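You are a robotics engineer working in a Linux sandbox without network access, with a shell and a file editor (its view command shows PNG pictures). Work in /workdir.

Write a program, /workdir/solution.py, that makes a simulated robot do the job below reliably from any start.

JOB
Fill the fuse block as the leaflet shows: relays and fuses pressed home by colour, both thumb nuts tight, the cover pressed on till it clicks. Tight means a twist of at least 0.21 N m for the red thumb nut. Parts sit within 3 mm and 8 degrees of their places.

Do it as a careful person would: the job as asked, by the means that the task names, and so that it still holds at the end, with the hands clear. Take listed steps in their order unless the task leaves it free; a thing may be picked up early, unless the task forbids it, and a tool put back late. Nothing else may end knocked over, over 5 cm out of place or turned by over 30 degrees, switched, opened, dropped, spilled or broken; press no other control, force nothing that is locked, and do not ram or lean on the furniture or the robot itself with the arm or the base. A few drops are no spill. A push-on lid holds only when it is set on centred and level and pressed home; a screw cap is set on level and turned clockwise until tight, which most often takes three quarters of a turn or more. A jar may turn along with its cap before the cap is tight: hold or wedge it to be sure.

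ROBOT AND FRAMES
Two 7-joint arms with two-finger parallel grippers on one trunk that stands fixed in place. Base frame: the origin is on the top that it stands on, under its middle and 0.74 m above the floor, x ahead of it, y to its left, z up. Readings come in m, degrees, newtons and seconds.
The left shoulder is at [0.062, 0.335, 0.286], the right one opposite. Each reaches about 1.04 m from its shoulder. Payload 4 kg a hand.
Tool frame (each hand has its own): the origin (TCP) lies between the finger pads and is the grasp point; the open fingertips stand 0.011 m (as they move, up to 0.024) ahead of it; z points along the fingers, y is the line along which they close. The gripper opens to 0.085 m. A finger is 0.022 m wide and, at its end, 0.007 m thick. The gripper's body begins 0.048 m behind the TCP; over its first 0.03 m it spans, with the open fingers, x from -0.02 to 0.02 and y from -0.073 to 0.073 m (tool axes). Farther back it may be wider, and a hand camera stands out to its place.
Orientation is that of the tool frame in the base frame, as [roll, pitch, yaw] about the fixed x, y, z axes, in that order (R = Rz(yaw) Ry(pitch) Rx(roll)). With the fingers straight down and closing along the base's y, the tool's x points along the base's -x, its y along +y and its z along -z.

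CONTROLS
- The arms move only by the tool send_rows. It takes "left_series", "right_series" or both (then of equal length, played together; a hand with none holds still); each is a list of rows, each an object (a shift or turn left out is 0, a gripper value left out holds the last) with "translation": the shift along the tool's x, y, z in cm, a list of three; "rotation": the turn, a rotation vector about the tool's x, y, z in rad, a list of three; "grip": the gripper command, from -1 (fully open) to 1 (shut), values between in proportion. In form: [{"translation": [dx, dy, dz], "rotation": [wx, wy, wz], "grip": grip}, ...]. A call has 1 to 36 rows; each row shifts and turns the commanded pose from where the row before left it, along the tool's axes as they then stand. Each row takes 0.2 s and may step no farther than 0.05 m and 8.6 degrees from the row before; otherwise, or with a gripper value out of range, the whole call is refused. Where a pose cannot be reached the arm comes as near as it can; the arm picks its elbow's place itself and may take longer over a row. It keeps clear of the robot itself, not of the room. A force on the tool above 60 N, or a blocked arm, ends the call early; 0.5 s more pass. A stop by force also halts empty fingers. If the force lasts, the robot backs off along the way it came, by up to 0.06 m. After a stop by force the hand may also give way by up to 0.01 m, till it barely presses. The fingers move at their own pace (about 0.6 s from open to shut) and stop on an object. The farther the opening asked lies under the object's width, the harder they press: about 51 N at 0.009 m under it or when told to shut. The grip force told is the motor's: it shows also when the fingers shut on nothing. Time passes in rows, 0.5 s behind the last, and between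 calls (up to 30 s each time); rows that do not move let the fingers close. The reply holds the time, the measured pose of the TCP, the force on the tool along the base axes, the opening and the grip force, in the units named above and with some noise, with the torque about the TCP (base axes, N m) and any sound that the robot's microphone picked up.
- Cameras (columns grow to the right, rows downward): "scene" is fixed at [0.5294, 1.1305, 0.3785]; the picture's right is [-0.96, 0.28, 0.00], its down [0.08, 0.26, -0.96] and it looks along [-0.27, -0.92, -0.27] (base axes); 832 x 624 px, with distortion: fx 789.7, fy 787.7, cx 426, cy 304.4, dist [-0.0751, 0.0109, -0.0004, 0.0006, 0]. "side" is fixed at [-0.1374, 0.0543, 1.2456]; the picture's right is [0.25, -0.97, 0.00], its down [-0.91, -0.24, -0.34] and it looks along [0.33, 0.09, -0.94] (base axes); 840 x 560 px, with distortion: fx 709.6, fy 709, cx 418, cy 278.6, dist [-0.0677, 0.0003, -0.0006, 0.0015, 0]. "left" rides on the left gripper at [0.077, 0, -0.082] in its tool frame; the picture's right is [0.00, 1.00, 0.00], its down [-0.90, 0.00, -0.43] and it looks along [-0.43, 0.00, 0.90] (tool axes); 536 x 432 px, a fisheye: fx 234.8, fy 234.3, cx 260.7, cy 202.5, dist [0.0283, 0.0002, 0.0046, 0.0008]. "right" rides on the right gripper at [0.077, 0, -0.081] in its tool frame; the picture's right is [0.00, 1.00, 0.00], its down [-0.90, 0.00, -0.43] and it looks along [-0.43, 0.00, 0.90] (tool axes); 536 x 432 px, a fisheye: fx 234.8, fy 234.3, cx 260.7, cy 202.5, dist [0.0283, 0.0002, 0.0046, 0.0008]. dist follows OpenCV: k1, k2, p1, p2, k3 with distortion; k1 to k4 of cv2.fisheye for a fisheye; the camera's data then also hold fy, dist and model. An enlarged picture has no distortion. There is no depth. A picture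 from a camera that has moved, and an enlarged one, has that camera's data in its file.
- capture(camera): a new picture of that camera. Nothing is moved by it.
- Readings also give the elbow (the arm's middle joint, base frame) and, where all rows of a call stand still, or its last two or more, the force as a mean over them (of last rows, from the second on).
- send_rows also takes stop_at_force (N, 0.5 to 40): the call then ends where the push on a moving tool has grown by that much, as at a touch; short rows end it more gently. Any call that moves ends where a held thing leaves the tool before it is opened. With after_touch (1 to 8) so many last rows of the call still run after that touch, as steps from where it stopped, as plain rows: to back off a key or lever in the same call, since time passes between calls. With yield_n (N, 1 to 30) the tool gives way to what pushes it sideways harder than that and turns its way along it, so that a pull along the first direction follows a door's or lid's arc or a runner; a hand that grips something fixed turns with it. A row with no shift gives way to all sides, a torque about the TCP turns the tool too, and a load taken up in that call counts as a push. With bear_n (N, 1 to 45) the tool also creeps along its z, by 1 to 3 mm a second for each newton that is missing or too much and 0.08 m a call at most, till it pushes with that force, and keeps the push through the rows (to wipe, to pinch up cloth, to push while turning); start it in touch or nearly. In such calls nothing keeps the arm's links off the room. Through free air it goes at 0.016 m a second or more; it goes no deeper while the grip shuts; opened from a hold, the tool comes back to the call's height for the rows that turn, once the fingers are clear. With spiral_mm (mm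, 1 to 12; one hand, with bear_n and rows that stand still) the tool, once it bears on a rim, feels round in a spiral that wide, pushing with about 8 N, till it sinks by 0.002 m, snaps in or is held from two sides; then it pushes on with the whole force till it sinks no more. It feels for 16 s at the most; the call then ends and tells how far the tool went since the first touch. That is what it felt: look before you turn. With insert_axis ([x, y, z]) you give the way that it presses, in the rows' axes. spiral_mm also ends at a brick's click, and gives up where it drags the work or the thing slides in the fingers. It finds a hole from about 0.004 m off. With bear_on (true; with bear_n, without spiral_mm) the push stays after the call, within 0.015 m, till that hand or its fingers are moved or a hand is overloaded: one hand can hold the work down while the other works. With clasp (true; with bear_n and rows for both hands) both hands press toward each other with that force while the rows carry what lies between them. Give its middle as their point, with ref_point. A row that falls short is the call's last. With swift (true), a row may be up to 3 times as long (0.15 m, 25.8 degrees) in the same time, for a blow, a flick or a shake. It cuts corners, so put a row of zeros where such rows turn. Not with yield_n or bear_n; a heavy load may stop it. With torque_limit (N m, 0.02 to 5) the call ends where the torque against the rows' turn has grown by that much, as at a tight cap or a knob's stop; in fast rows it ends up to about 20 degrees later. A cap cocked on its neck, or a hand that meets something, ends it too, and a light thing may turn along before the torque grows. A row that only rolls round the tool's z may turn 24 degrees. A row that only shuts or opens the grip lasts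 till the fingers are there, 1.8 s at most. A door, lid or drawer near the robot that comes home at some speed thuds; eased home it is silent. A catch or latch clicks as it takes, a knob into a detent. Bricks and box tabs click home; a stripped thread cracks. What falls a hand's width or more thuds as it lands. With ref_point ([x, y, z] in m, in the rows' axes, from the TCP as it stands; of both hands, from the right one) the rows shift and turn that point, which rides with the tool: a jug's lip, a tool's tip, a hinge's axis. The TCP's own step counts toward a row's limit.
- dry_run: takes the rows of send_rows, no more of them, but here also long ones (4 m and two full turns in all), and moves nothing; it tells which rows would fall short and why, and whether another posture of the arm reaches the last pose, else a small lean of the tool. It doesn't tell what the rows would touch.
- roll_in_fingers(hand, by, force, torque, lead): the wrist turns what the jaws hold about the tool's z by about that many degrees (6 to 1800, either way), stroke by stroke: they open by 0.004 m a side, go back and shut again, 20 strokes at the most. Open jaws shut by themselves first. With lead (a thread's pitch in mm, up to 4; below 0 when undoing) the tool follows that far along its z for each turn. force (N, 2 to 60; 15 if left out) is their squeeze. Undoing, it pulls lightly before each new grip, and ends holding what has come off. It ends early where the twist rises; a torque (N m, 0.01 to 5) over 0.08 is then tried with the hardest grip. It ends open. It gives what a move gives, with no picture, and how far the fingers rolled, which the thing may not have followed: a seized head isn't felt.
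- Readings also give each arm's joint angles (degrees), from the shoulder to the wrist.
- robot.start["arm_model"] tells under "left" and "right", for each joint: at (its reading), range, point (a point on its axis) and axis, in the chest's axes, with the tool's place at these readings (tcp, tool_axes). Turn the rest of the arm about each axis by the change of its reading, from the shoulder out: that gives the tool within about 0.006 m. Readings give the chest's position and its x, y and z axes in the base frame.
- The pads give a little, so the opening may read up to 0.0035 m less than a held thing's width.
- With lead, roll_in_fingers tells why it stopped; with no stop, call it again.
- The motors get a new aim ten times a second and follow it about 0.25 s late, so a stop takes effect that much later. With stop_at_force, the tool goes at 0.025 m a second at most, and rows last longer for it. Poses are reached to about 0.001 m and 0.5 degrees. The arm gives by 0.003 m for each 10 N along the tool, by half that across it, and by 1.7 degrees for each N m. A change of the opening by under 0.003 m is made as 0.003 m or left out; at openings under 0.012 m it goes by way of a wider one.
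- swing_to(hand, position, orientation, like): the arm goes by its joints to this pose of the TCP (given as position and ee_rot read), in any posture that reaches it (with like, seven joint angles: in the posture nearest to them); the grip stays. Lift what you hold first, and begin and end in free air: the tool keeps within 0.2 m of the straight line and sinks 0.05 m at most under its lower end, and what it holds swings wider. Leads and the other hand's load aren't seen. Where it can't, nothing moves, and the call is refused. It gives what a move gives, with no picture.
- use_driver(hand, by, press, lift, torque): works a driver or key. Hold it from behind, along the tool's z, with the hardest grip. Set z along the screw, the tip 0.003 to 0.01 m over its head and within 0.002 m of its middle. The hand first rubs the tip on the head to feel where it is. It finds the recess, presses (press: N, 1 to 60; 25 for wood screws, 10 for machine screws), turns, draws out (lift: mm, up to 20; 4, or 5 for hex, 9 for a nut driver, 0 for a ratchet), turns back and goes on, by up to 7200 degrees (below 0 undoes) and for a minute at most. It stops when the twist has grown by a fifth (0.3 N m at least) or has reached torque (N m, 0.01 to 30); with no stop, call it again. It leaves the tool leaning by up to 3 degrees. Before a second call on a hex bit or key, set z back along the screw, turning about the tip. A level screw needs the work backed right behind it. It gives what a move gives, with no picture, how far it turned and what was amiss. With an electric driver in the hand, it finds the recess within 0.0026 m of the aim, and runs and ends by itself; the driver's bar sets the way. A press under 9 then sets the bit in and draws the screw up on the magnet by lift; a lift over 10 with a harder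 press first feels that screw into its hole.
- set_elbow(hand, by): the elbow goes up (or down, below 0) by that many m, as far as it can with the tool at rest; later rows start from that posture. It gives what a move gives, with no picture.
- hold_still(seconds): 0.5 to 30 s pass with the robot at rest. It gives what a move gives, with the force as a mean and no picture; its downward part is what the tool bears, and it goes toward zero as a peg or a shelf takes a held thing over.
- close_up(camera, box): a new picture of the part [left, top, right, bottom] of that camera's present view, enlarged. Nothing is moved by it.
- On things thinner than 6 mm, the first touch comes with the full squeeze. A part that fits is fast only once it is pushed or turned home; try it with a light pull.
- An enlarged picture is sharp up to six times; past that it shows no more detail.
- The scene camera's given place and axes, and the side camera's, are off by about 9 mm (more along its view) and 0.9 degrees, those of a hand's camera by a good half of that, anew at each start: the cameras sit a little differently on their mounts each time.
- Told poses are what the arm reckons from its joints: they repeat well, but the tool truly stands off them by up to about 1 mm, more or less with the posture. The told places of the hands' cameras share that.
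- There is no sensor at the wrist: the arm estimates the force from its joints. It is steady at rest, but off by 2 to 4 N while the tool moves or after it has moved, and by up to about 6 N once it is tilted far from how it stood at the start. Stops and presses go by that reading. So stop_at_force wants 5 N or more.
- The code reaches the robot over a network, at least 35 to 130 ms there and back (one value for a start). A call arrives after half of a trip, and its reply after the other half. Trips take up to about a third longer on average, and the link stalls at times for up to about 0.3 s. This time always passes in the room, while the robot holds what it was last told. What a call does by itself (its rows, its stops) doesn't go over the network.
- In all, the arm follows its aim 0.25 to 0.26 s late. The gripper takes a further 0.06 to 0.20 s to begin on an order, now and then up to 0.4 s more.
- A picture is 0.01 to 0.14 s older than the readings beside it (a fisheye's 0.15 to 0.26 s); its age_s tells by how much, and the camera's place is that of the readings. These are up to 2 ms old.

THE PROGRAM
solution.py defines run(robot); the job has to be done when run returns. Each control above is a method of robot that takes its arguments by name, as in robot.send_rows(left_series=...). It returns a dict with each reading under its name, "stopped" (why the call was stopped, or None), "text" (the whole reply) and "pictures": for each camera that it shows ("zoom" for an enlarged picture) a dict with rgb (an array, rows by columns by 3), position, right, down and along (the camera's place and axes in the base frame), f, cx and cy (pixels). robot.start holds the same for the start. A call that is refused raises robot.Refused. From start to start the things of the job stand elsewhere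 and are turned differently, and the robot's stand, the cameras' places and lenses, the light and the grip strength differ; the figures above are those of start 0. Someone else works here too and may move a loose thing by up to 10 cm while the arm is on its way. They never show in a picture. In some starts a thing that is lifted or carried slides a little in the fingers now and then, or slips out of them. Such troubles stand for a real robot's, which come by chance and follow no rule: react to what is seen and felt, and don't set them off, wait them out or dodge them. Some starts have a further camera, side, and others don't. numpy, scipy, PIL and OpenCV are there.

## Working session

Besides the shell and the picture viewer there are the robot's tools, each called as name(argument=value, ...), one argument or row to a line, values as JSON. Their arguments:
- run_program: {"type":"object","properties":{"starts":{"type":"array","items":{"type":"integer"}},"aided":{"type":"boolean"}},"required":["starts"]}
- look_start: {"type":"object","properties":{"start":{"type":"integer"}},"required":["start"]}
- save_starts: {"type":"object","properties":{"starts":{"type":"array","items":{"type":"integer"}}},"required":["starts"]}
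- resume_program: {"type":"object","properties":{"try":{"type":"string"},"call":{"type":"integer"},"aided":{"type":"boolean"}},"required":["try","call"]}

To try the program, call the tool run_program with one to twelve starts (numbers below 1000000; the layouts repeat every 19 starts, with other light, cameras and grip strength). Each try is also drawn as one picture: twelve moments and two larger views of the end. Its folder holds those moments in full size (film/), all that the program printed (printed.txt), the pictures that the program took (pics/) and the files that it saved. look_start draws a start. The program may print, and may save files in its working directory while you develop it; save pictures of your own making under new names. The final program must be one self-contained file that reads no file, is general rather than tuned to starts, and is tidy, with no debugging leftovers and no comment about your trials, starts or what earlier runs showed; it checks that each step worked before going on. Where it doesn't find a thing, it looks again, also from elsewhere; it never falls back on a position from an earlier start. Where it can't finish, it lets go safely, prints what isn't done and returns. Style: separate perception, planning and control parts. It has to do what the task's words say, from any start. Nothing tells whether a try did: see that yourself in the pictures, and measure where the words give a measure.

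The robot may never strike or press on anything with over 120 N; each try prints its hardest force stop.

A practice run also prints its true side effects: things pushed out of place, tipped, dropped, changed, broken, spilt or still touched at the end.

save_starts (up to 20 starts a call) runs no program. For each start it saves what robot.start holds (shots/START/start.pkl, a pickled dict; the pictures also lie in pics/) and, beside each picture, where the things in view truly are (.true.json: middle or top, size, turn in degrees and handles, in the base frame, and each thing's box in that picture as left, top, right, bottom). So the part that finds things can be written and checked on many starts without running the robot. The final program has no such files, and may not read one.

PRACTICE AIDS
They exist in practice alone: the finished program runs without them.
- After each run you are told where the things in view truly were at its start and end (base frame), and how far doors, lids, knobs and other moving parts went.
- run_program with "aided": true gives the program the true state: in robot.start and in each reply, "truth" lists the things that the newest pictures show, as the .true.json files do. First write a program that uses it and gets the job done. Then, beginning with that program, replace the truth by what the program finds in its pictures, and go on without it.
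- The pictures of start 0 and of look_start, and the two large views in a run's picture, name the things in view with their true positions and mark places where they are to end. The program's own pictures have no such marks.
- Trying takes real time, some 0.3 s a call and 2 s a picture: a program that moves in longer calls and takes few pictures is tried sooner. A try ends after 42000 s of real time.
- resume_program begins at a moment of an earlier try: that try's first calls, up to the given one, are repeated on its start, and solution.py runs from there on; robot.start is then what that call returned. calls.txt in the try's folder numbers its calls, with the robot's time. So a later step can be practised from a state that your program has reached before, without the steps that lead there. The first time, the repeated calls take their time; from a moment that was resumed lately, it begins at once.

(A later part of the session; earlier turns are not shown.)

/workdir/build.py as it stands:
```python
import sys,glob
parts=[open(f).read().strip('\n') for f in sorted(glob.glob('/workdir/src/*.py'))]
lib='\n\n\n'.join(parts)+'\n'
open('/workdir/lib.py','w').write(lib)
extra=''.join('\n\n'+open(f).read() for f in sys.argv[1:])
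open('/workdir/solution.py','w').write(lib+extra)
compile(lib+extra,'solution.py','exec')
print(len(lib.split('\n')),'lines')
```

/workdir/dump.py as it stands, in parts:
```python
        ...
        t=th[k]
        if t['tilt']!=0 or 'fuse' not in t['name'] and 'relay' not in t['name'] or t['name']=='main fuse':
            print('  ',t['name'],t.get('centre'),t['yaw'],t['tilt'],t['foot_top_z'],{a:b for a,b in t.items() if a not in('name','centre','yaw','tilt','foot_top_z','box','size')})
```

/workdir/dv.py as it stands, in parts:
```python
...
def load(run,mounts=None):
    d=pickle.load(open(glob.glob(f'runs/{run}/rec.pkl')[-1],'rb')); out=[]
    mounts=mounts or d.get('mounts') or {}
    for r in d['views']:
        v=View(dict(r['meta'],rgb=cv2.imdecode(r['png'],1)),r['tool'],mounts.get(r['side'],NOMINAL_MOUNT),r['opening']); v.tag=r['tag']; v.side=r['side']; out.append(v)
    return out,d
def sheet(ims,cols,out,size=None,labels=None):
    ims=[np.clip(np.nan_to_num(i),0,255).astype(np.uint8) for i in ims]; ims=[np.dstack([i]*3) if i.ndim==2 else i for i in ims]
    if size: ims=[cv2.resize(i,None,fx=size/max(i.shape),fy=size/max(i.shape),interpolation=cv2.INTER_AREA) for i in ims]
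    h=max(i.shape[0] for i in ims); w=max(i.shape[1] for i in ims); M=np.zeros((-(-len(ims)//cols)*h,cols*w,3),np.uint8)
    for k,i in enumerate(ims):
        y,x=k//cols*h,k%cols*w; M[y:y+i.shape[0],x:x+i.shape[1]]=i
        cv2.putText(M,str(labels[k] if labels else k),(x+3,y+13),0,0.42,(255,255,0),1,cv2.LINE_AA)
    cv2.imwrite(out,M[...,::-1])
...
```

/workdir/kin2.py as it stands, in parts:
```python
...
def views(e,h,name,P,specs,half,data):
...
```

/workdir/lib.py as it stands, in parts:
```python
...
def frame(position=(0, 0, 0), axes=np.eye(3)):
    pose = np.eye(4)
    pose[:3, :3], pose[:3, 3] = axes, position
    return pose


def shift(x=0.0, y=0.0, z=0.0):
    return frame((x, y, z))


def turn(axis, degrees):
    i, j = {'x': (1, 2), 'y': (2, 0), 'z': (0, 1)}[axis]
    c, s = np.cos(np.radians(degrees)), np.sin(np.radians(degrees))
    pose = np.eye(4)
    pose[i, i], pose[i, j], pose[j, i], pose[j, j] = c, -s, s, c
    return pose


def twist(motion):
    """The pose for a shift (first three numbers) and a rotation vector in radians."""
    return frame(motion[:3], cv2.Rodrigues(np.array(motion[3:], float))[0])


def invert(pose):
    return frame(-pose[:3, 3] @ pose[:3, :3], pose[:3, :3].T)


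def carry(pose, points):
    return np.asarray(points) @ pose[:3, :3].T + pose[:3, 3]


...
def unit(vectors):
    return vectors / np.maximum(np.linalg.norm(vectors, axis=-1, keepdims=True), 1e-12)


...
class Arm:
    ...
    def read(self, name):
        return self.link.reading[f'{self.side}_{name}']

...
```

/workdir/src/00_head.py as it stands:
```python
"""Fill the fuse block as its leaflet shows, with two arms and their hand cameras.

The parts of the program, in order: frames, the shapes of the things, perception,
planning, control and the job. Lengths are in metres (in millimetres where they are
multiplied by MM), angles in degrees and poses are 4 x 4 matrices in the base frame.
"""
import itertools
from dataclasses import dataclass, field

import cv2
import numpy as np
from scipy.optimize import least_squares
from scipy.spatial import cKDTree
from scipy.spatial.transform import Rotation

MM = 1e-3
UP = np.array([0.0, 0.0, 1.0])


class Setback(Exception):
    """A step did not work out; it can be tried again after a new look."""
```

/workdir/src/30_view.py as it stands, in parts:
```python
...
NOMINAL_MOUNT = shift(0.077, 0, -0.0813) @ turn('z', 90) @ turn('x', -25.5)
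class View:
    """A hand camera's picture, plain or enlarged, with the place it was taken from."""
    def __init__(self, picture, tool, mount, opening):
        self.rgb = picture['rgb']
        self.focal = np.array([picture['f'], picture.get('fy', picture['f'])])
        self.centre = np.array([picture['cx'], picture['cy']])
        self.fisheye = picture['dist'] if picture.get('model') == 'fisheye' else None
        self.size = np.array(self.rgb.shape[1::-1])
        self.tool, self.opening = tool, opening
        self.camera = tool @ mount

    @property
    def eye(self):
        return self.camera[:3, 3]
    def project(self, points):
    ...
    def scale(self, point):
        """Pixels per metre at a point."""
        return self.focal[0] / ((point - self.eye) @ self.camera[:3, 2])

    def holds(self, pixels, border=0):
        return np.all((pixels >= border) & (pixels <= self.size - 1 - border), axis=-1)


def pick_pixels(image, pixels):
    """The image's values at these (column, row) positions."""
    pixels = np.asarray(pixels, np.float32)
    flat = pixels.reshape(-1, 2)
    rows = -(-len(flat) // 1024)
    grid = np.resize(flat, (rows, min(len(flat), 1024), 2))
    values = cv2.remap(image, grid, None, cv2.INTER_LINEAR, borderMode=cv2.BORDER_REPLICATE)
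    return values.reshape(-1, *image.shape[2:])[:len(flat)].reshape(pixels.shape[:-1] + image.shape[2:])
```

View /workdir/v/a.png

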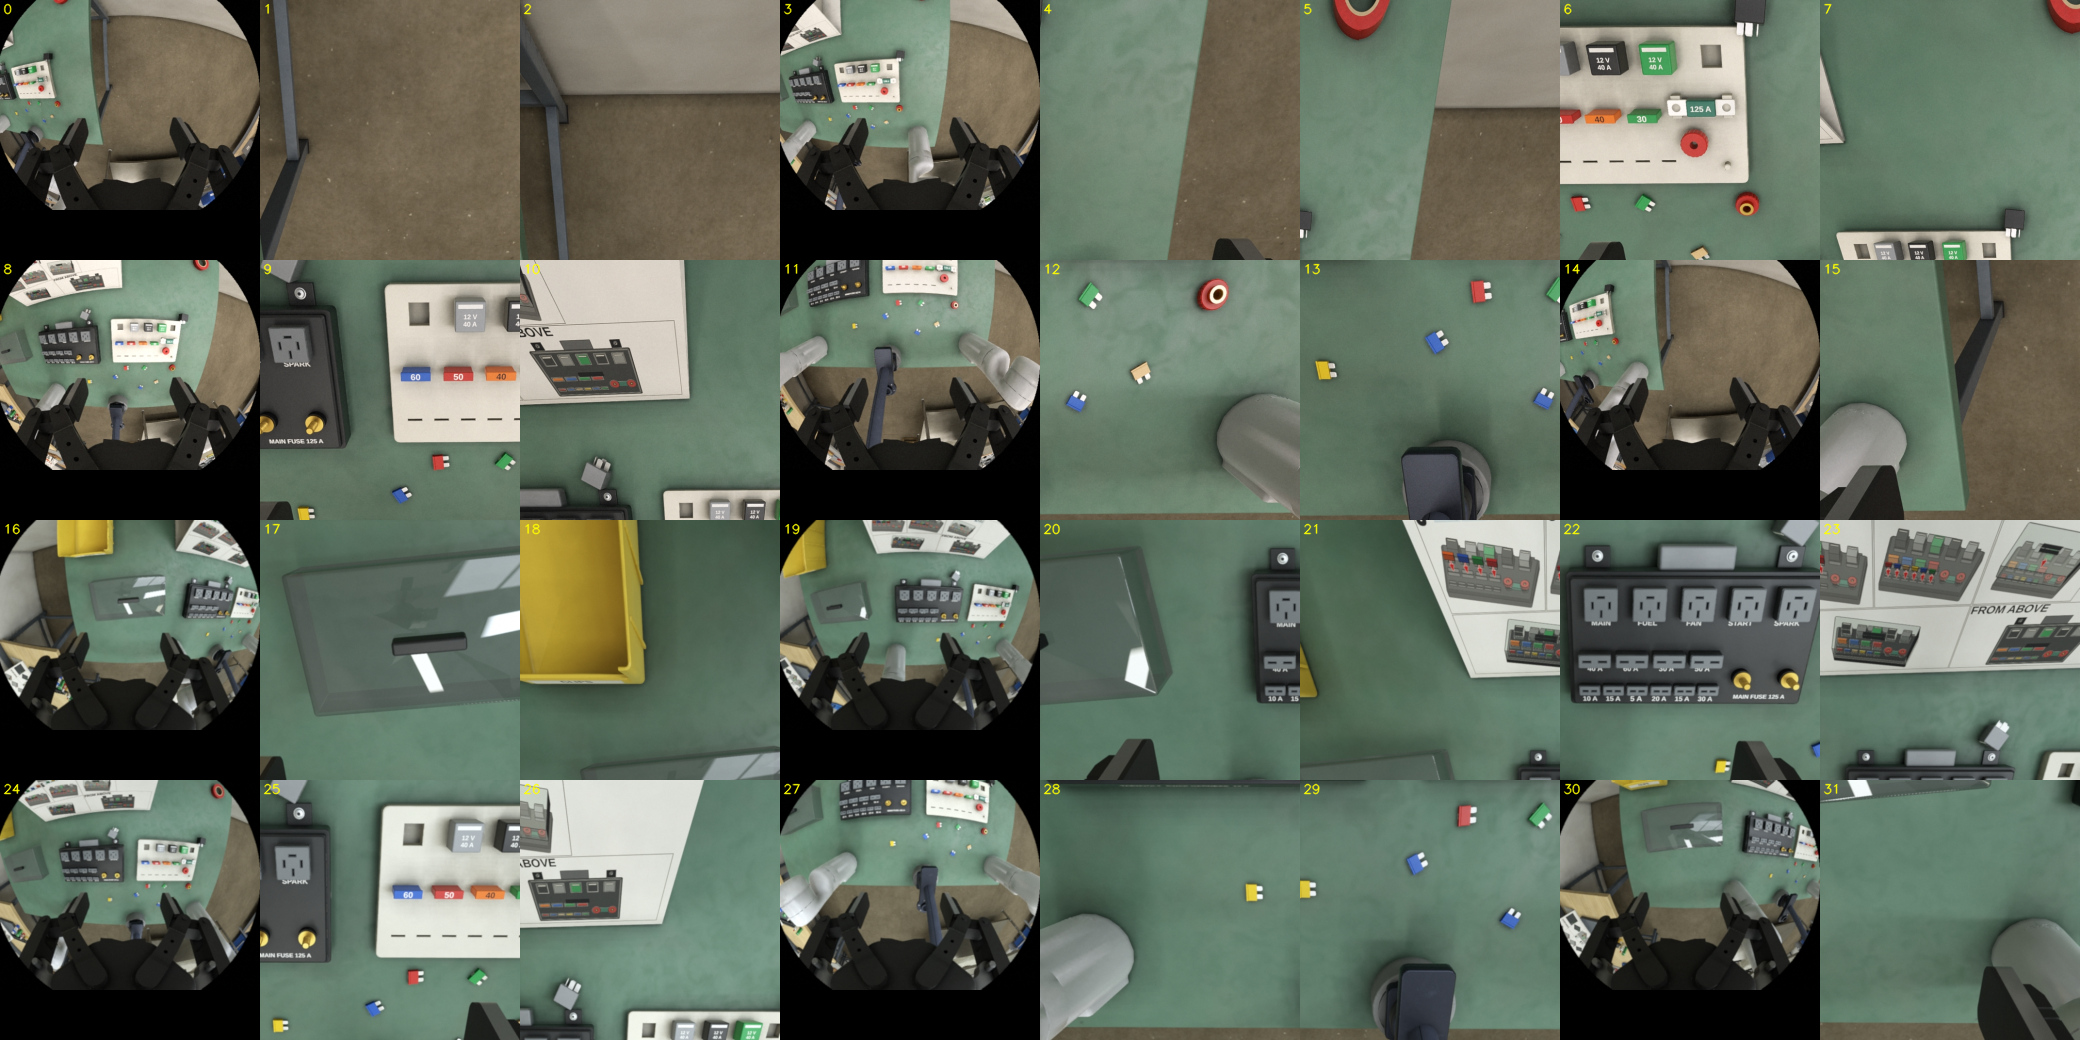

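View /workdir/v/b.png

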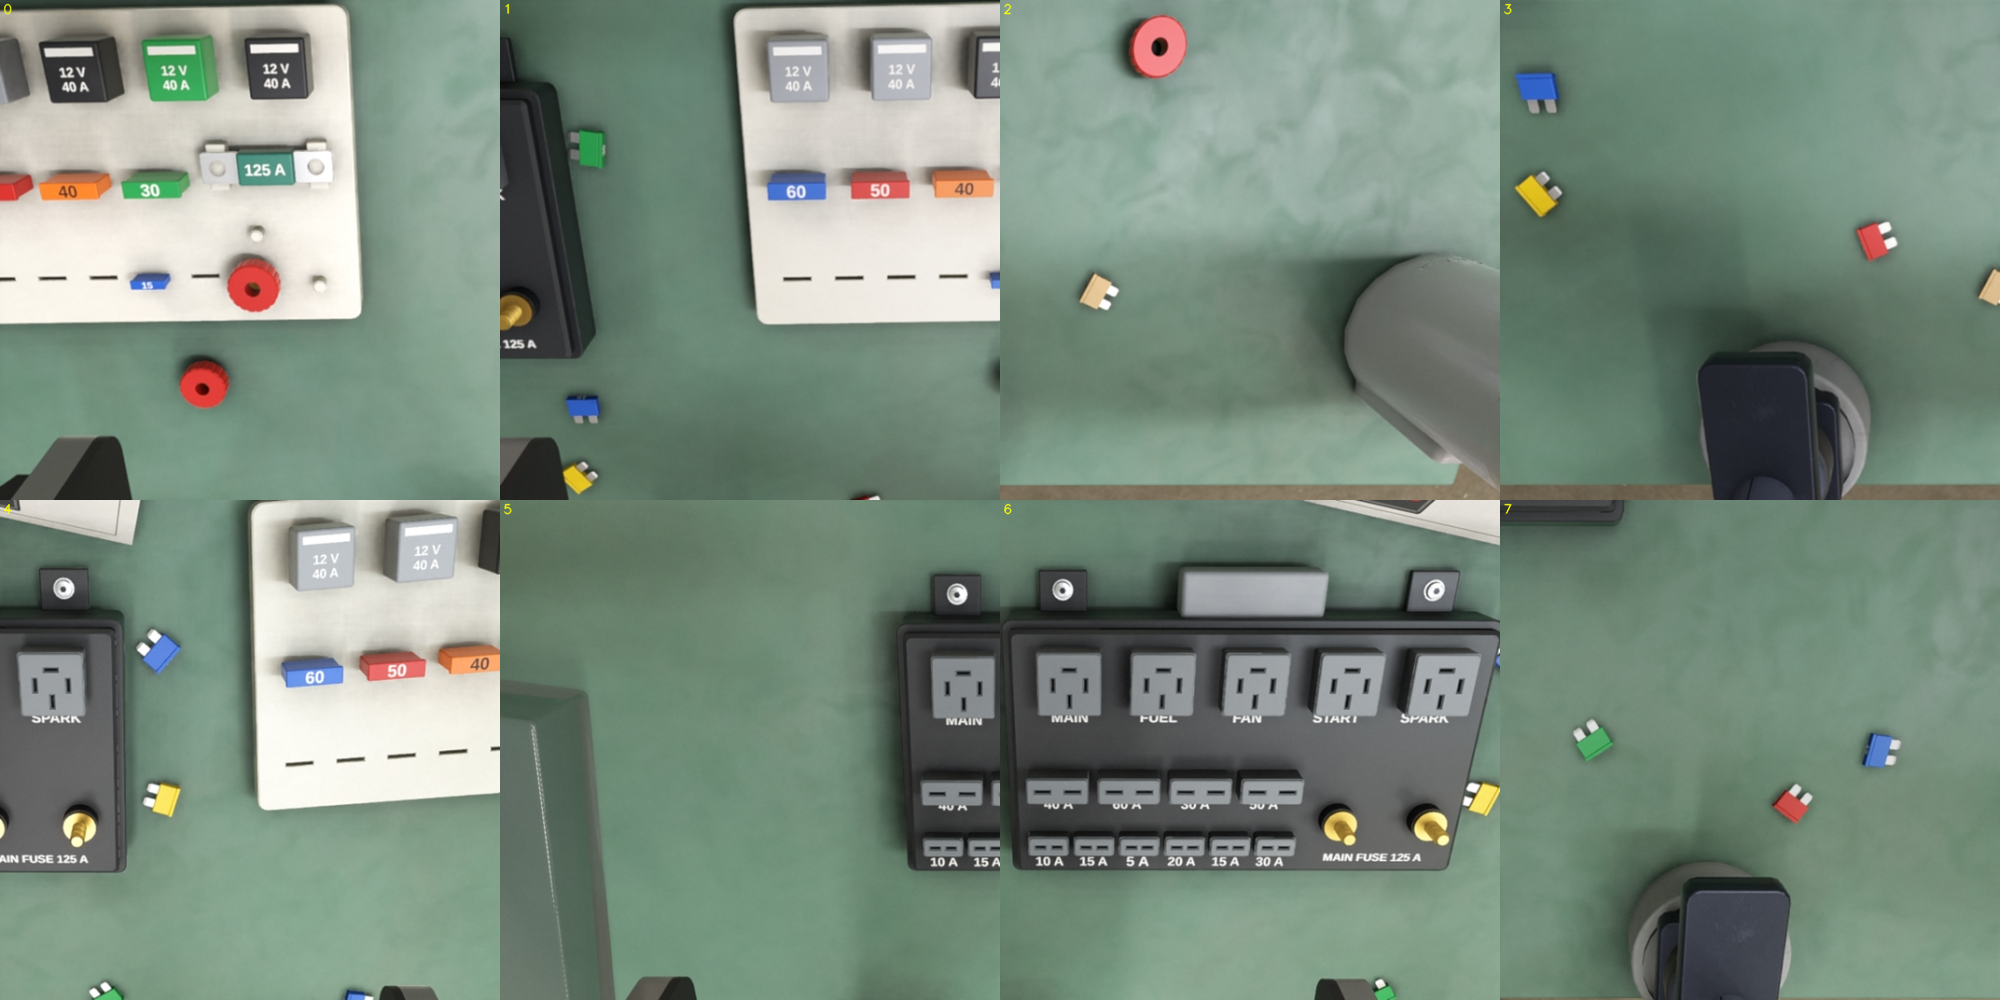

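```bash
cd /workdir && cat > src/20_things.py <<'E'
# ======================================================================================
# The shapes of the things
# ======================================================================================

class Solid:
    """A convex outline in the x-y plane, drawn out along z and then placed. Sizes in mm.

    Its role is 'body' (in the thing's colour), 'metal' or 'mark' (only seen, no bulk).
    """

    def __init__(self, outline, low, high, role='body', rounding=0.0, place=np.eye(4)):
        self.role, self.rounding = role, rounding * MM
        self.round = len(outline) > 8
        self.rings = [carry(place, np.c_[outline, np.full(len(outline), z)] * MM)
                      for z in (low, high)]
        self.axis = place[:3, 2]
        self.sides = unit(np.cross(np.roll(self.rings[0], -1, 0) - self.rings[0], self.axis))
        normals = np.vstack([self.sides, -self.axis, self.axis])
        anchors = np.vstack([self.rings[0], self.rings[0][0], self.rings[1][0]])
        self.planes = np.c_[normals, -(normals * anchors).sum(1)]

    def edges(self):
        """Each edge's ends, the normals of its two faces and whether it shows as a crease."""
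        bottom, top = self.rings
        for i, side in enumerate(self.sides):
            following = (i + 1) % len(self.sides)
            if self.role == 'mark':
                yield top[i], top[following], self.axis, self.axis, True
                continue
            yield top[i], top[following], side, self.axis, True
            yield bottom[i], bottom[following], side, -self.axis, True
            yield bottom[i], top[i], side, self.sides[i - 1], not self.round


def box(width, depth, low, high, x=0.0, y=0.0, **more):
    corners = np.array([[-1, -1], [1, -1], [1, 1], [-1, 1]])
    return Solid(corners * [width / 2, depth / 2] + [x, y], low, high, **more)


def disc(diameter, low, high, x=0.0, y=0.0, **more):
    angles = np.arange(24) * np.pi / 12
    return Solid(np.c_[np.cos(angles), np.sin(angles)] * diameter / 2 + [x, y], low, high, **more)


def pin(width, length, x=0.0, y=0.0, heading=0):
    half, end = width / 2, width / 2 - 0.75
    outline = [(-half, 0.2), (-half, 1.4 - length), (-end, -length),
               (end, -length), (half, 1.4 - length), (half, 0.2)]
    place = shift(x * MM, y * MM) @ turn('z', heading) @ turn('x', 90)
    return Solid(outline, -0.35, 0.35, 'metal', place=place)


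class Shape:
    """Some solids, with points along their edges that pictures can be matched against."""

    def __init__(self, solids, spacing=2.0):
        self.solids = solids
        bulk = [solid for solid in solids if solid.role != 'mark']
        count = max(len(solid.planes) for solid in bulk)
        self.planes = np.array([np.resize(solid.planes, (count, 4)) for solid in bulk])
        self.is_body = np.array([solid.role == 'body' for solid in bulk])
        self.corners = np.vstack([ring for solid in bulk for ring in solid.rings])
        body = np.vstack([ring for solid in bulk if solid.role == 'body' for ring in solid.rings])
        self.low, self.high = body.min(0), body.max(0)
        self.middle = (self.low + self.high) / 2
        self.radius = np.linalg.norm(self.corners - self.middle, axis=1).max()
        samples = []
        for solid in solids:
            owner = bulk.index(solid) if solid in bulk else -1
            for start, end, first, second, creased in solid.edges():
                length = np.linalg.norm(end - start)
                count = int(np.ceil(length / (spacing * MM)))
                inset = solid.rounding * (first + second) / (1 + first @ second)
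                samples += [(start + (end - start) * (i + 0.5) / count - inset, (end - start) / length,
                             first, second, solid.rounding, length / count, creased, owner)
                            for i in range(count)]
        (self.cores, self.tangents, self.firsts, self.seconds, self.roundings, self.lengths,
         self.creased, self.owners) = map(np.array, zip(*samples))

    def distances(self, points):
        """At least how far the points (in the shape's frame) are from it; inside is negative."""
        return (points @ self.planes[..., :3].transpose(0, 2, 1)
                + self.planes[:, None, :, 3]).max(2).min(0)

    def crossings(self, points, eye, grown=0.0):
        """Where the line from each point (0) to the eye (1) enters and leaves each solid."""
        at_point = points @ self.planes[..., :3].transpose(0, 2, 1) + self.planes[:, None, :, 3] - grown
        change = (self.planes[..., :3] @ eye + self.planes[..., 3] - grown)[:, None] - at_point
        share = -at_point / np.where(np.abs(change) < 1e-12, 1e-12, change)
        return (np.where(change <= -1e-12, share, -np.inf).max(2),
                np.where(change > -1e-12, share, np.inf).min(2))


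@dataclass(frozen=True, eq=False)
class Kind:
    """A sort of part. Its frame lies in the middle of its body's underside, z up when fitted."""
    name: str
    shape: Shape
    colours: tuple
    rests: tuple        # the ways in which it can lie on a level top
    twins: tuple        # turns about z after which it fits just as well
    hold_depth: float   # how far below its top the fingertips go to fit it
    engage: float       # how far above its seat it first meets the block

    @property
    def size(self):
        return self.shape.high - self.shape.low


def fuse_solids(width, depth, height, head, pitch, pin_width, pin_length):
    return [box(width, depth, 0, height - head + 0.5, rounding=0.3),
            box(width + 0.95, depth + 0.9, height - head, height, rounding=0.3),
            pin(pin_width, pin_length, -pitch), pin(pin_width, pin_length, pitch)]


UPRIGHT, HEAD_DOWN = np.eye(4), turn('x', 180)
ON_FACE, ON_EDGE = turn('x', 90), turn('y', 90)
RELAY_PINS = ((0, 7.9, 0), (-8.3, 0, 90), (8.3, 0, 90), (0, -8.3, 90))
RELAY_STRIPE = (21.5, 3.8, 9.6)     # length, width and distance from the middle

RELAY = Kind('relay', Shape([box(27.8, 27.8, 0, 25, rounding=1.2),
                             box(*RELAY_STRIPE[:2], 24, 25.1, y=RELAY_STRIPE[2], role='mark'),
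                             *(pin(6.3, 11, *place) for place in RELAY_PINS)]),
             ('black', 'grey', 'green'),
             (UPRIGHT, HEAD_DOWN, *(ON_FACE @ turn('z', roll) for roll in (0, 90, 180, 270))),
             (0,), 15 * MM, 11 * MM)
MAXI = Kind('maxi fuse', Shape(fuse_solids(28.2, 8.0, 21.6, 2.5, 8.13, 8.0, 12.6)),
            ('orange', 'blue', 'green', 'red'), (UPRIGHT, ON_FACE, ON_EDGE, HEAD_DOWN),
            (0, 180), 12 * MM, 12.6 * MM)
BLADE = Kind('blade fuse', Shape(fuse_solids(18.2, 4.2, 12.2, 1.9, 4.6, 5.2, 6.4), 1.5),
             ('red', 'blue', 'beige', 'yellow', 'green'), (UPRIGHT, ON_FACE, ON_EDGE, HEAD_DOWN),
             (0, 180), 7.5 * MM, 6.4 * MM)
MAIN = Kind('main fuse', Shape([box(28.7, 16.5, 0, 11, rounding=0.8),
                                box(67.5, 16, 5, 6, role='metal'),
                                *(disc(8.5, 5, 6.1, x, role='mark') for x in (-25.2, 25.2))]),
            ('teal',), (UPRIGHT, ON_FACE, HEAD_DOWN), (0, 180), 9 * MM, 18 * MM)
NUT = Kind('thumb nut', Shape([disc(27.6, 8, 18, rounding=0.6), disc(16, 0, 8.5),
                               disc(8.5, 17, 18.1, role='mark'),
                               disc(9.5, -1, 0.1, role='mark', place=HEAD_DOWN)]),
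           ('red',), (UPRIGHT, HEAD_DOWN, ON_FACE, turn('x', 125)),
           tuple(range(0, 360, 30)), 9 * MM, 17 * MM)
COVER = Kind('cover', Shape([box(70, 12.5, 56.5, 77, rounding=1.5),
                             box(264, 149, 0, 57, role='metal')], 5),
             ('black',), (UPRIGHT,), (0, 180), 17 * MM, 12 * MM)
LOOSE_KINDS = (MAIN, NUT, RELAY, MAXI, BLADE)


@dataclass(frozen=True, eq=False)
class Seat:
    """A place on the block: what belongs there, and its pose in the block's frame."""
    label: str
    kind: Kind
    colour: str
    pose: np.ndarray


def seat_row(kind, fillings, first, pitch, y, z):
    return [Seat(label, kind, colour, shift((first + i * pitch) * MM, y * MM, z * MM))
            for i, (label, colour) in enumerate(fillings)]


# The block's frame lies on the bench under the middle relay socket, with x along the rows
# and y towards the connector. The seats are in the order of the leaflet's steps.
SEATS = (
    seat_row(MAIN, [('125 A', 'teal')], 80.45, 0, -81, 39)
    + seat_row(NUT, [('inner stud', 'red'), ('outer stud', 'red')], 55.2, 50.5, -81, 45)
    + seat_row(RELAY, [('MAIN', 'black'), ('FUEL', 'grey'), ('FAN', 'green'),
                       ('START', 'black'), ('SPARK', 'grey')], -95, 47.5, 0, 48)
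    + seat_row(MAXI, [('40 A', 'orange'), ('60 A', 'blue'), ('30 A', 'green'), ('50 A', 'red')],
               -102, 38.65, -58.3, 49.4)
    + seat_row(BLADE, [('10 A', 'red'), ('15 A', 'blue'), ('5 A', 'beige'), ('20 A', 'yellow'),
                       ('15 A', 'blue'), ('30 A', 'green')], -108, 25.8, -95.05, 43.4)
    + seat_row(COVER, [('top', 'black')], 0, 0, -45, 24))

# For each kind of socket: its size and where its slots are, in mm.
SOCKETS = {RELAY: ((33, 33), [place[:2] for place in RELAY_PINS]),
           MAXI: ((34, 13.5), [(-8.13, 0), (8.13, 0)]),
           BLADE: ((23.5, 10.5), [(-4.6, 0), (4.6, 0)])}
SLOTS = np.vstack([carry(seat.pose, np.c_[SOCKETS[seat.kind][1], [-0.77] * len(SOCKETS[seat.kind][1])] * MM)
                   for seat in SEATS if seat.kind in SOCKETS])


def block_solids():
    solids = [box(248, 138, 23, 34, y=-45), box(258, 146, 0, 24, y=-45), box(64, 22, 2, 22, y=35),
              box(22, 24, 0, 5, -82, 38), box(22, 24, 0, 5, 82, 38)]
    for seat in SEATS:
        x, y, z = seat.pose[:3, 3] / MM
        if seat.kind in SOCKETS:
            solids.append(box(*SOCKETS[seat.kind][0], 33, z, x, y))
        elif seat.kind is NUT:
            solids += [disc(18, 33, 44, x, y), disc(7.7, 43, 62, x, y)]
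    return solids


BLOCK = Shape(block_solids(), 6)
TRAY_TOP = 18 * MM
TRAY = Shape([box(255, 167, 0, 18, rounding=1), disc(7, 17, 30, 74, -31), disc(7, 17, 30, 105.8, -60.5),
              box(10, 24, 17, 30, 59, 8), box(10, 24, 17, 30, 109.5, 8)], 6)


@dataclass(eq=False)
class Part:
    """A thing that has been seen, and how well its shape matched the pictures."""
    kind: Kind
    colour: str
    pose: np.ndarray
    quality: float = 0.0

    @property
    def middle(self):
        return carry(self.pose, self.kind.shape.middle)

    @property
    def body(self):
        return self.kind.shape, self.pose

    def __str__(self):
        return f'{self.colour} {self.kind.name}'
E
cat > src/32_fit.py <<'E'
# ======================================================================================
# Perception: fitting a shape to the edges in pictures
# ======================================================================================

def hidden(points, eye, bodies, grown=0.0):
    """Which of the points the bodies, pairs of shape and pose, keep from the eye."""
    result = np.zeros(len(points), bool)
    if not len(points):
        return result
    centre = points.mean(0)
    spread, way = np.linalg.norm(points - centre, axis=1).max(), unit(eye - centre)
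    for shape, pose in bodies:
        if np.linalg.norm(np.cross(carry(pose, shape.middle) - centre, way)) < spread + shape.radius:
            back = invert(pose)
            enter, leave = shape.crossings(carry(back, points), carry(back, eye), grown)
            result |= ((enter < leave) & (leave > 0) & (enter < 1)).any(0)
    return result


class Outline:
    """The points of a placed shape's edges that a view should show."""

    def __init__(self, shape, pose, view, blockers=()):
        eye = carry(invert(pose), view.eye)
        sight = unit(eye - shape.cores)
        first, second = (shape.firsts * sight).sum(1) > 0, (shape.seconds * sight).sum(1) > 0
        keep = np.flatnonzero((first != second) | (first & shape.creased))
        rim, owners = (first != second)[keep], shape.owners[keep]
        bisectors = unit(shape.firsts[keep] + shape.seconds[keep])
        across = np.cross(shape.tangents[keep], sight[keep])
        lengths = shape.lengths[keep] * np.linalg.norm(across, axis=1)
        across = unit(across) * np.where((across * bisectors).sum(1) < 0, -1, 1)[:, None]
        points = shape.cores[keep] + shape.roundings[keep, None] * np.where(rim[:, None], across, bisectors)
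        enter, leave = shape.crossings(points, eye)
        others = (enter < leave) & (owners != np.arange(len(enter))[:, None])
        on_body = shape.is_body[owners] & (owners >= 0)
        rim &= ~(others & (shape.is_body[:, None] == on_body)).any(0)
        points, across = carry(pose, points), across @ pose[:3, :3].T
        pixels = view.project(points)
        unhidden = ~(others & (leave > 0)).any(0)
        seen = unhidden & view.holds(pixels, 3)
        seen[seen] = ~hidden(points[seen] + 0.5 * MM * unit(view.eye - points[seen]), view.eye, blockers)
        self.in_sight = lengths[seen & on_body].sum() / max(lengths[unhidden & on_body].sum(), 1e-9)
        self.view, self.points, self.across, self.pixels = view, points[seen], across[seen], pixels[seen]
        self.body_rim = (rim & on_body)[seen]
        self.weights = (lengths * np.where(rim, 1.0, 0.5))[seen] / MM
        step = view.project(self.points + self.across * 0.1 * MM) - self.pixels
        self.normals, self.scales = unit(step), np.linalg.norm(step, axis=1) / (0.1 * MM)

    def strength(self, offsets, blur=0.0):
        """How clearly (0 to 1) an edge runs the right way, at pixel offsets from the points."""
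        xx, xy, yy = np.moveaxis(pick_pixels(self.view.edge_map(blur), self.pixels[:, None] + offsets), -1, 0)
        x, y = self.normals.T[..., None]
        contrast = np.sqrt(np.maximum((xx - yy) * (x * x - y * y) + 4 * xy * x * y, 0))
        return contrast / (contrast + 0.04)

    def match(self, reach):
        """How far outside each point the picture's edge lies, and how clear that edge is."""
        span = max(reach * np.median(self.scales), 1.5)
        steps = np.arange(-np.ceil(1.5 * span) - 1, np.ceil(1.5 * span) + 2)
        profile = self.strength(self.normals[:, None] * steps[:, None])
        before, here, after = profile[:, :-2], profile[:, 1:-1], profile[:, 2:]
        peaks = here * (here >= before) * (here >= after)
        best = np.argmax(peaks * np.exp(-0.5 * (steps[1:-1] / span) ** 2), axis=1)
        before, here, after, peaks = (a[np.arange(len(best)), best] for a in (before, here, after, peaks))
        fraction = np.clip(0.5 * (after - before) / np.maximum(2 * here - before - after, 1e-6), -0.5, 0.5)
        return (steps[1:-1][best] + fraction) / self.scales, peaks

    def support(self):
        """For each point, 0 to 1: the picture has a clear edge right there."""
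        offsets, clarity = self.match(0.6 * MM)
        tolerance = np.where(self.body_rim, 0.3, 0.45) * MM + 0.6 / self.scales
        return np.clip(clarity / 0.6, 0, 1) * np.exp(-0.5 * (offsets / tolerance) ** 2)


def fit_pose(shape, pose, views, spread, blockers=(), axes=np.eye(3), reaches=(3, 2, 1.2, 0.7, 0.5)):
    """Move a shape onto the edges that the views show.

    spread: how far it may be off, in mm along and in degrees about the given axes.
    """
    pivot = frame(carry(pose, shape.middle), axes)
    prior = 1 / np.r_[np.array(spread[:3]) * MM, np.radians(spread[3:])] ** 2
    motion, now = np.zeros(6), pose
    for reach in np.array(reaches) * MM:
        slopes, offsets, weights = [np.zeros((0, 6))], [[]], [[]]
        for view in views:
            outline = Outline(shape, now, view, [*blockers, *view.hands])
            if len(outline.points):
                offset, clarity = outline.match(reach)
                lever = np.cross(outline.points - carry(now, shape.middle), outline.across)
                slopes.append(np.c_[outline.across @ axes, lever @ axes])
                offsets.append(offset)
                weights.append(outline.weights * clarity ** 2 / (0.4 * MM + 1.5 / outline.scales) ** 2)
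        slopes, offsets, weights = map(np.concatenate, (slopes, offsets, weights))
        step = np.zeros(6)
        for _ in range(5):
            trust = weights / (1 + ((slopes @ step - offsets) / (0.4 * reach)) ** 2)
            step = np.linalg.solve(slopes.T * trust @ slopes + np.diag(prior),
                                   slopes.T @ (trust * offsets) - prior * motion)
        motion = motion + step
        now = pivot @ twist(motion) @ invert(pivot) @ pose
    return now


@dataclass
class Agreement:
    """How well a placed shape agrees with some views."""
    rim: float        # the share of its body's visible outline that the pictures show
    gain: float       # mm of edges that are there, less those that are not
    in_sight: float   # the share of its body's edges that the best view can see


def agreement(shape, pose, views, blockers=()):
    shown = rim = gain = in_sight = 0.0
    for view in views:
        outline = Outline(shape, pose, view, [*blockers, *view.hands])
        if len(outline.points):
            support = outline.support()
            shown += (outline.weights * support)[outline.body_rim].sum()
            rim += outline.weights[outline.body_rim].sum()
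            gain += outline.weights @ (support - 0.4)
            in_sight = max(in_sight, outline.in_sight)
    return Agreement(shown / max(rim, 1.0), gain, in_sight)


def slide_onto_edges(shape, pose, view, reach, blockers=()):
    """The best level shift of a shape within some reach, and what it gains."""
    outline = Outline(shape, pose, view, blockers)
    if len(outline.points) < 5:
        return pose, -np.inf
    middle = carry(pose, shape.middle)
    grid = np.linspace(-reach, reach, 13)
    shifts = np.array([(x, y, 0) for x in grid for y in grid])
    blur = max(1, round(0.4 * (grid[1] - grid[0]) * view.scale(middle)))
    gains = outline.weights @ (outline.strength(view.project(middle + shifts) - view.project(middle), blur) - 0.3)
    return frame(shifts[gains.argmax()]) @ pose, gains.max()
E
python - <<'E'
import re
s=open('/workdir/src/30_view.py').read()
s=s.replace('''        self.camera = tool @ mount
''','''        self.camera = tool @ mount
        self.hands = [(hand_shape(opening), tool)]
        self.edge_maps = {}
''').replace('''        return np.all((pixels >= border) & (pixels <= self.size - 1 - border), axis=-1)
''','''        return np.all((pixels >= border) & (pixels <= self.size - 1 - border), axis=-1)

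    def edge_map(self, blur=0):
        """The colour gradients' tensor (xx, xy, yy), relative to the brightness around."""
        if blur not in self.edge_maps:
            if blur:
                self.edge_maps[blur] = cv2.GaussianBlur(self.edge_map(), (0, 0), blur)
            else:
                image = cv2.GaussianBlur(self.rgb.astype(np.float32), (0, 0), 0.8)
                level = cv2.blur(image.mean(2), (15, 15))[..., None] + 25
                x, y = (cv2.Sobel(image, -1, *order) / (8 * level) for order in ((1, 0), (0, 1)))
                self.edge_maps[0] = np.dstack([(x * x).sum(2), (x * y).sum(2), (y * y).sum(2)])
        return self.edge_maps[blur]
''')
open('/workdir/src/30_view.py','w').write(s)
s=open('/workdir/src/00_head.py').read()
s=s.replace('import itertools\n','import functools\nimport itertools\n')
open('/workdir/src/00_head.py','w').write(s)
E
cat > src/22_hand.py <<'E'
def tip_reach(opening):
    """How far the fingertips stand ahead of the tool's origin."""
    return np.sqrt(0.0571 ** 2 - (opening / 2 - 0.0049) ** 2) - 0.0325


def hand_shape(opening):
    return hand_shape_in_steps(round(opening / (0.5 * MM)))


@functools.cache
def hand_shape_in_steps(half_millimetres):
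    """The gripper, its camera and the wrist in the tool's frame."""
    gap = half_millimetres / 4
    tip = tip_reach(2 * gap * MM) / MM
    solids = [box(40, 80, -95, -48), disc(84, -170, -80), disc(92, -300, -170),
              box(42, 46, -118, -76, 79), box(50, 92, -178, -132, 62), box(24, 50, -128, -78, -48)]
    for side in (turn('z', 0), turn('z', 180)):
        sideways = side @ frame(axes=np.array([[0, 0, 1], [1, 0, 0], [0, 1, 0]]))
        knuckle = [(gap, tip - 40), (12, -62), (45, -75), (min(gap + 55, 73), tip - 88), (gap + 28, tip - 40)]
        solids += [box(22, 7, tip - 37.5, tip, y=gap + 3.5, place=side),
                   box(15, 7, tip - 42, tip - 6, y=gap + 10, place=side),
                   Solid(knuckle, -19.5, 19.5, place=sideways)]
    return Shape(solids, 4)
E
python build.py; cat >> dv.py <<'E'
def draw(v,bodies,im=None,blockers=(),col=(255,0,255),up=1):
    im=(cv2.resize(v.rgb,None,fx=up,fy=up,interpolation=cv2.INTER_CUBIC) if im is None else im).copy()
    for shape,pose in bodies:
        o=Outline(shape,pose,v,blockers)
        for u,n,r in zip((o.pixels+0.5)*up-0.5,o.normals,o.body_rim):
            t=np.array([-n[1],n[0]])*1.5
            cv2.line(im,tuple(((u-t)*16).astype(int)),tuple(((u+t)*16).astype(int)),col if r else (0,255,255),1,cv2.LINE_AA,4)
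    return im
X14=np.load('/workdir/cal14.npy'); M14=NOMINAL_MOUNT@twist(X14[:6]/1000); B14=shift(X14[6]/1000,X14[7]/1000)@turn('z',X14[8])
def old7(): 
    out=[]
    for n,z,(p,R),w in pickle.load(open('runs/007_start14/views.pkl','rb')):
        v=View(z,frame(p,R),M14,w); v.tag=n; out.append(v)
    return out
E
python - <<'E'
from dv import *
V=old7(); print([(i,v.tag) for i,v in enumerate(V)])
sheet([v.rgb for v in V],10,'v/a.png',200,[f'{i} {v.tag}' for i,v in enumerate(V)])
E
```

```text
742 linesTraceback (most recent call last):
  File "<stdin>", line 2, in <module>
  File "/workdir/dv.py", line 35, in old7
    v=View(z,frame(p,R),M14,w); v.tag=n; out.append(v)
  File "/workdir/lib.py", line 361, in __init__
    self.hands = [(hand_shape(opening), tool)]
                   ~~~~~~~~~~^^^^^^^^^
  File "/workdir/lib.py", line 324, in hand_shape
    return hand_shape_in_steps(round(opening / (0.5 * MM)))
                                     ~~~~~~~~^~~~~~~~~~~~
TypeError: unsupported operand type(s) for /: 'tuple' and 'float'
```

View /workdir/v/a.png

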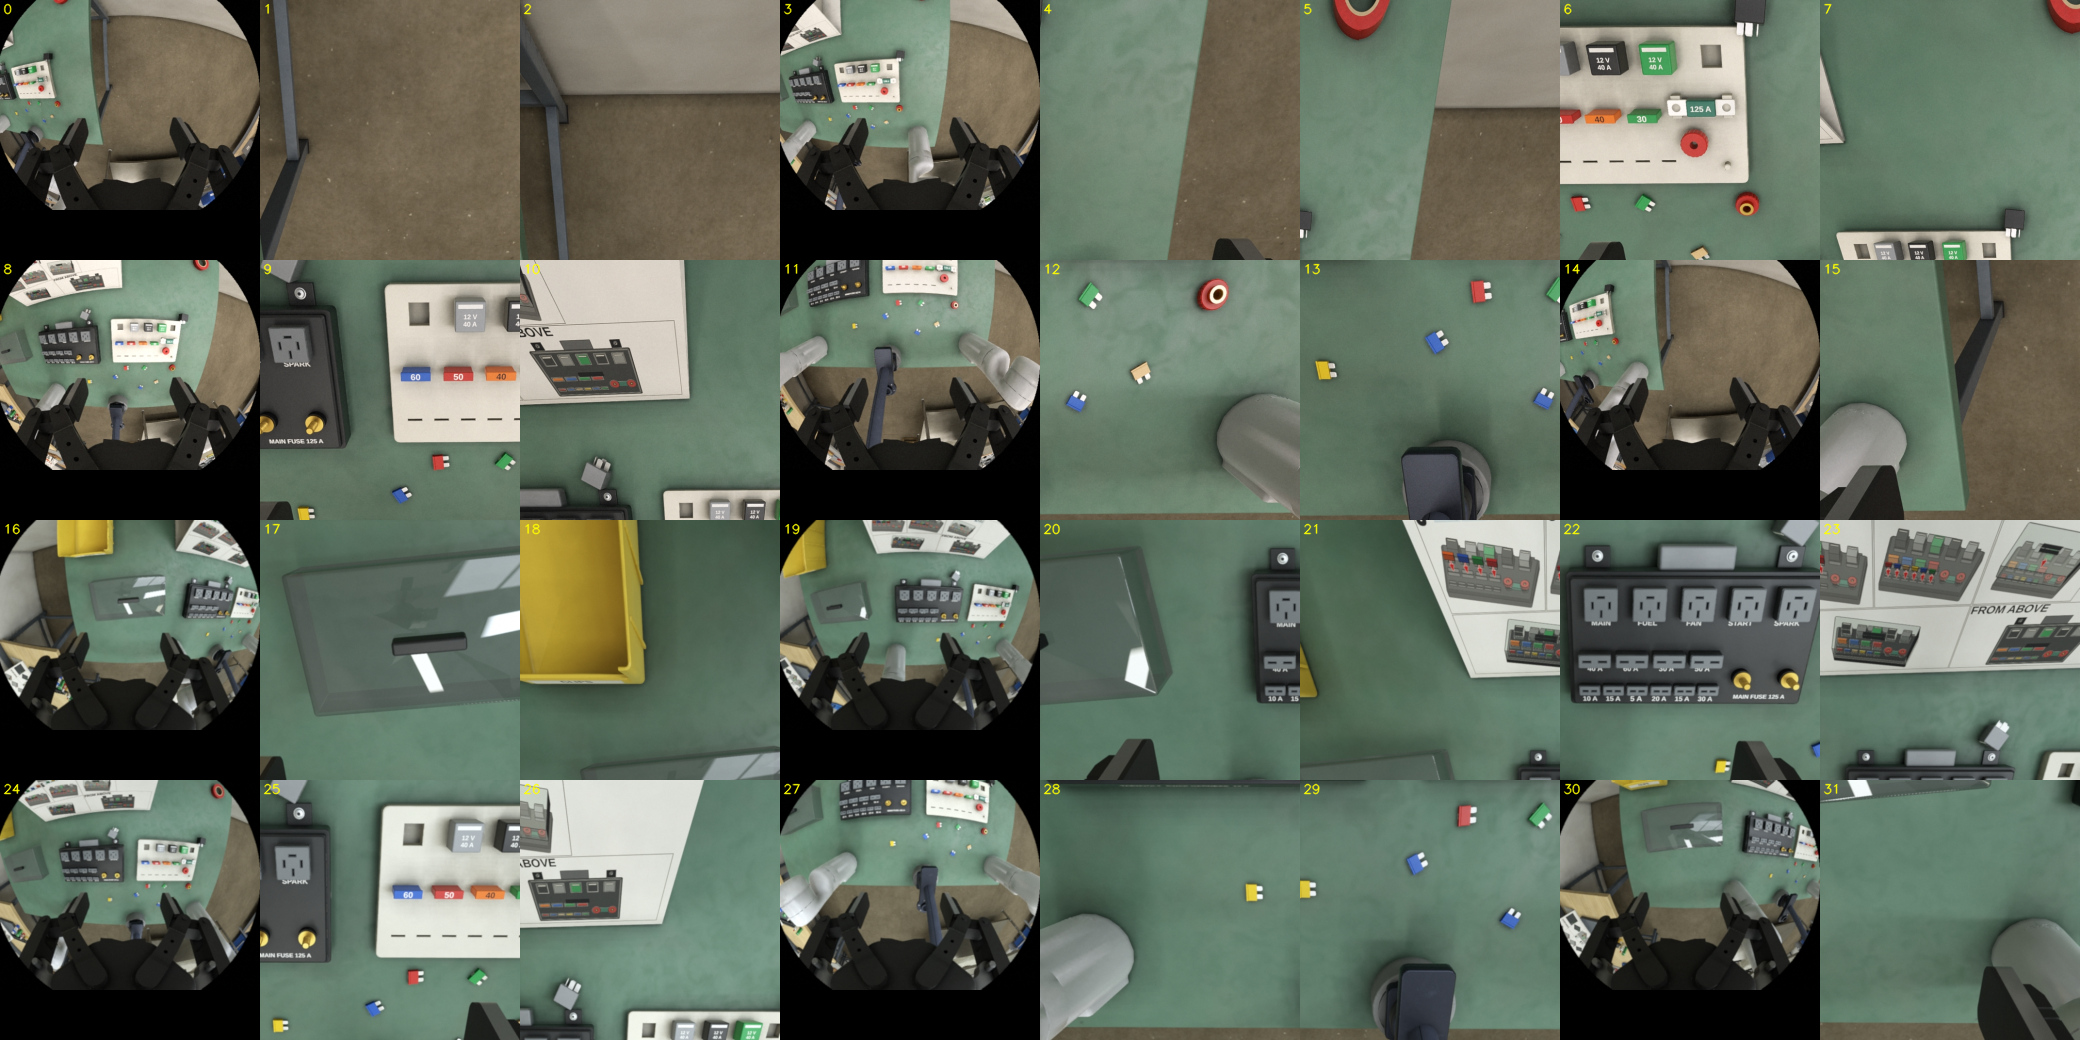

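```bash
cd /workdir && sed -i 's/v=View(z,frame(p,R),M14,w); v.tag=n/v=View(z,frame(p,R),M14,w if np.isscalar(w) else 0.085); v.tag=n/' dv.py && python - <<'E'
from dv import *
V=old7(); print(len(V))
sheet([v.rgb for v in V],10,'v/a.png',190,[f'{i} {v.tag}' for i,v in enumerate(V)])
E
```

```text
44
```

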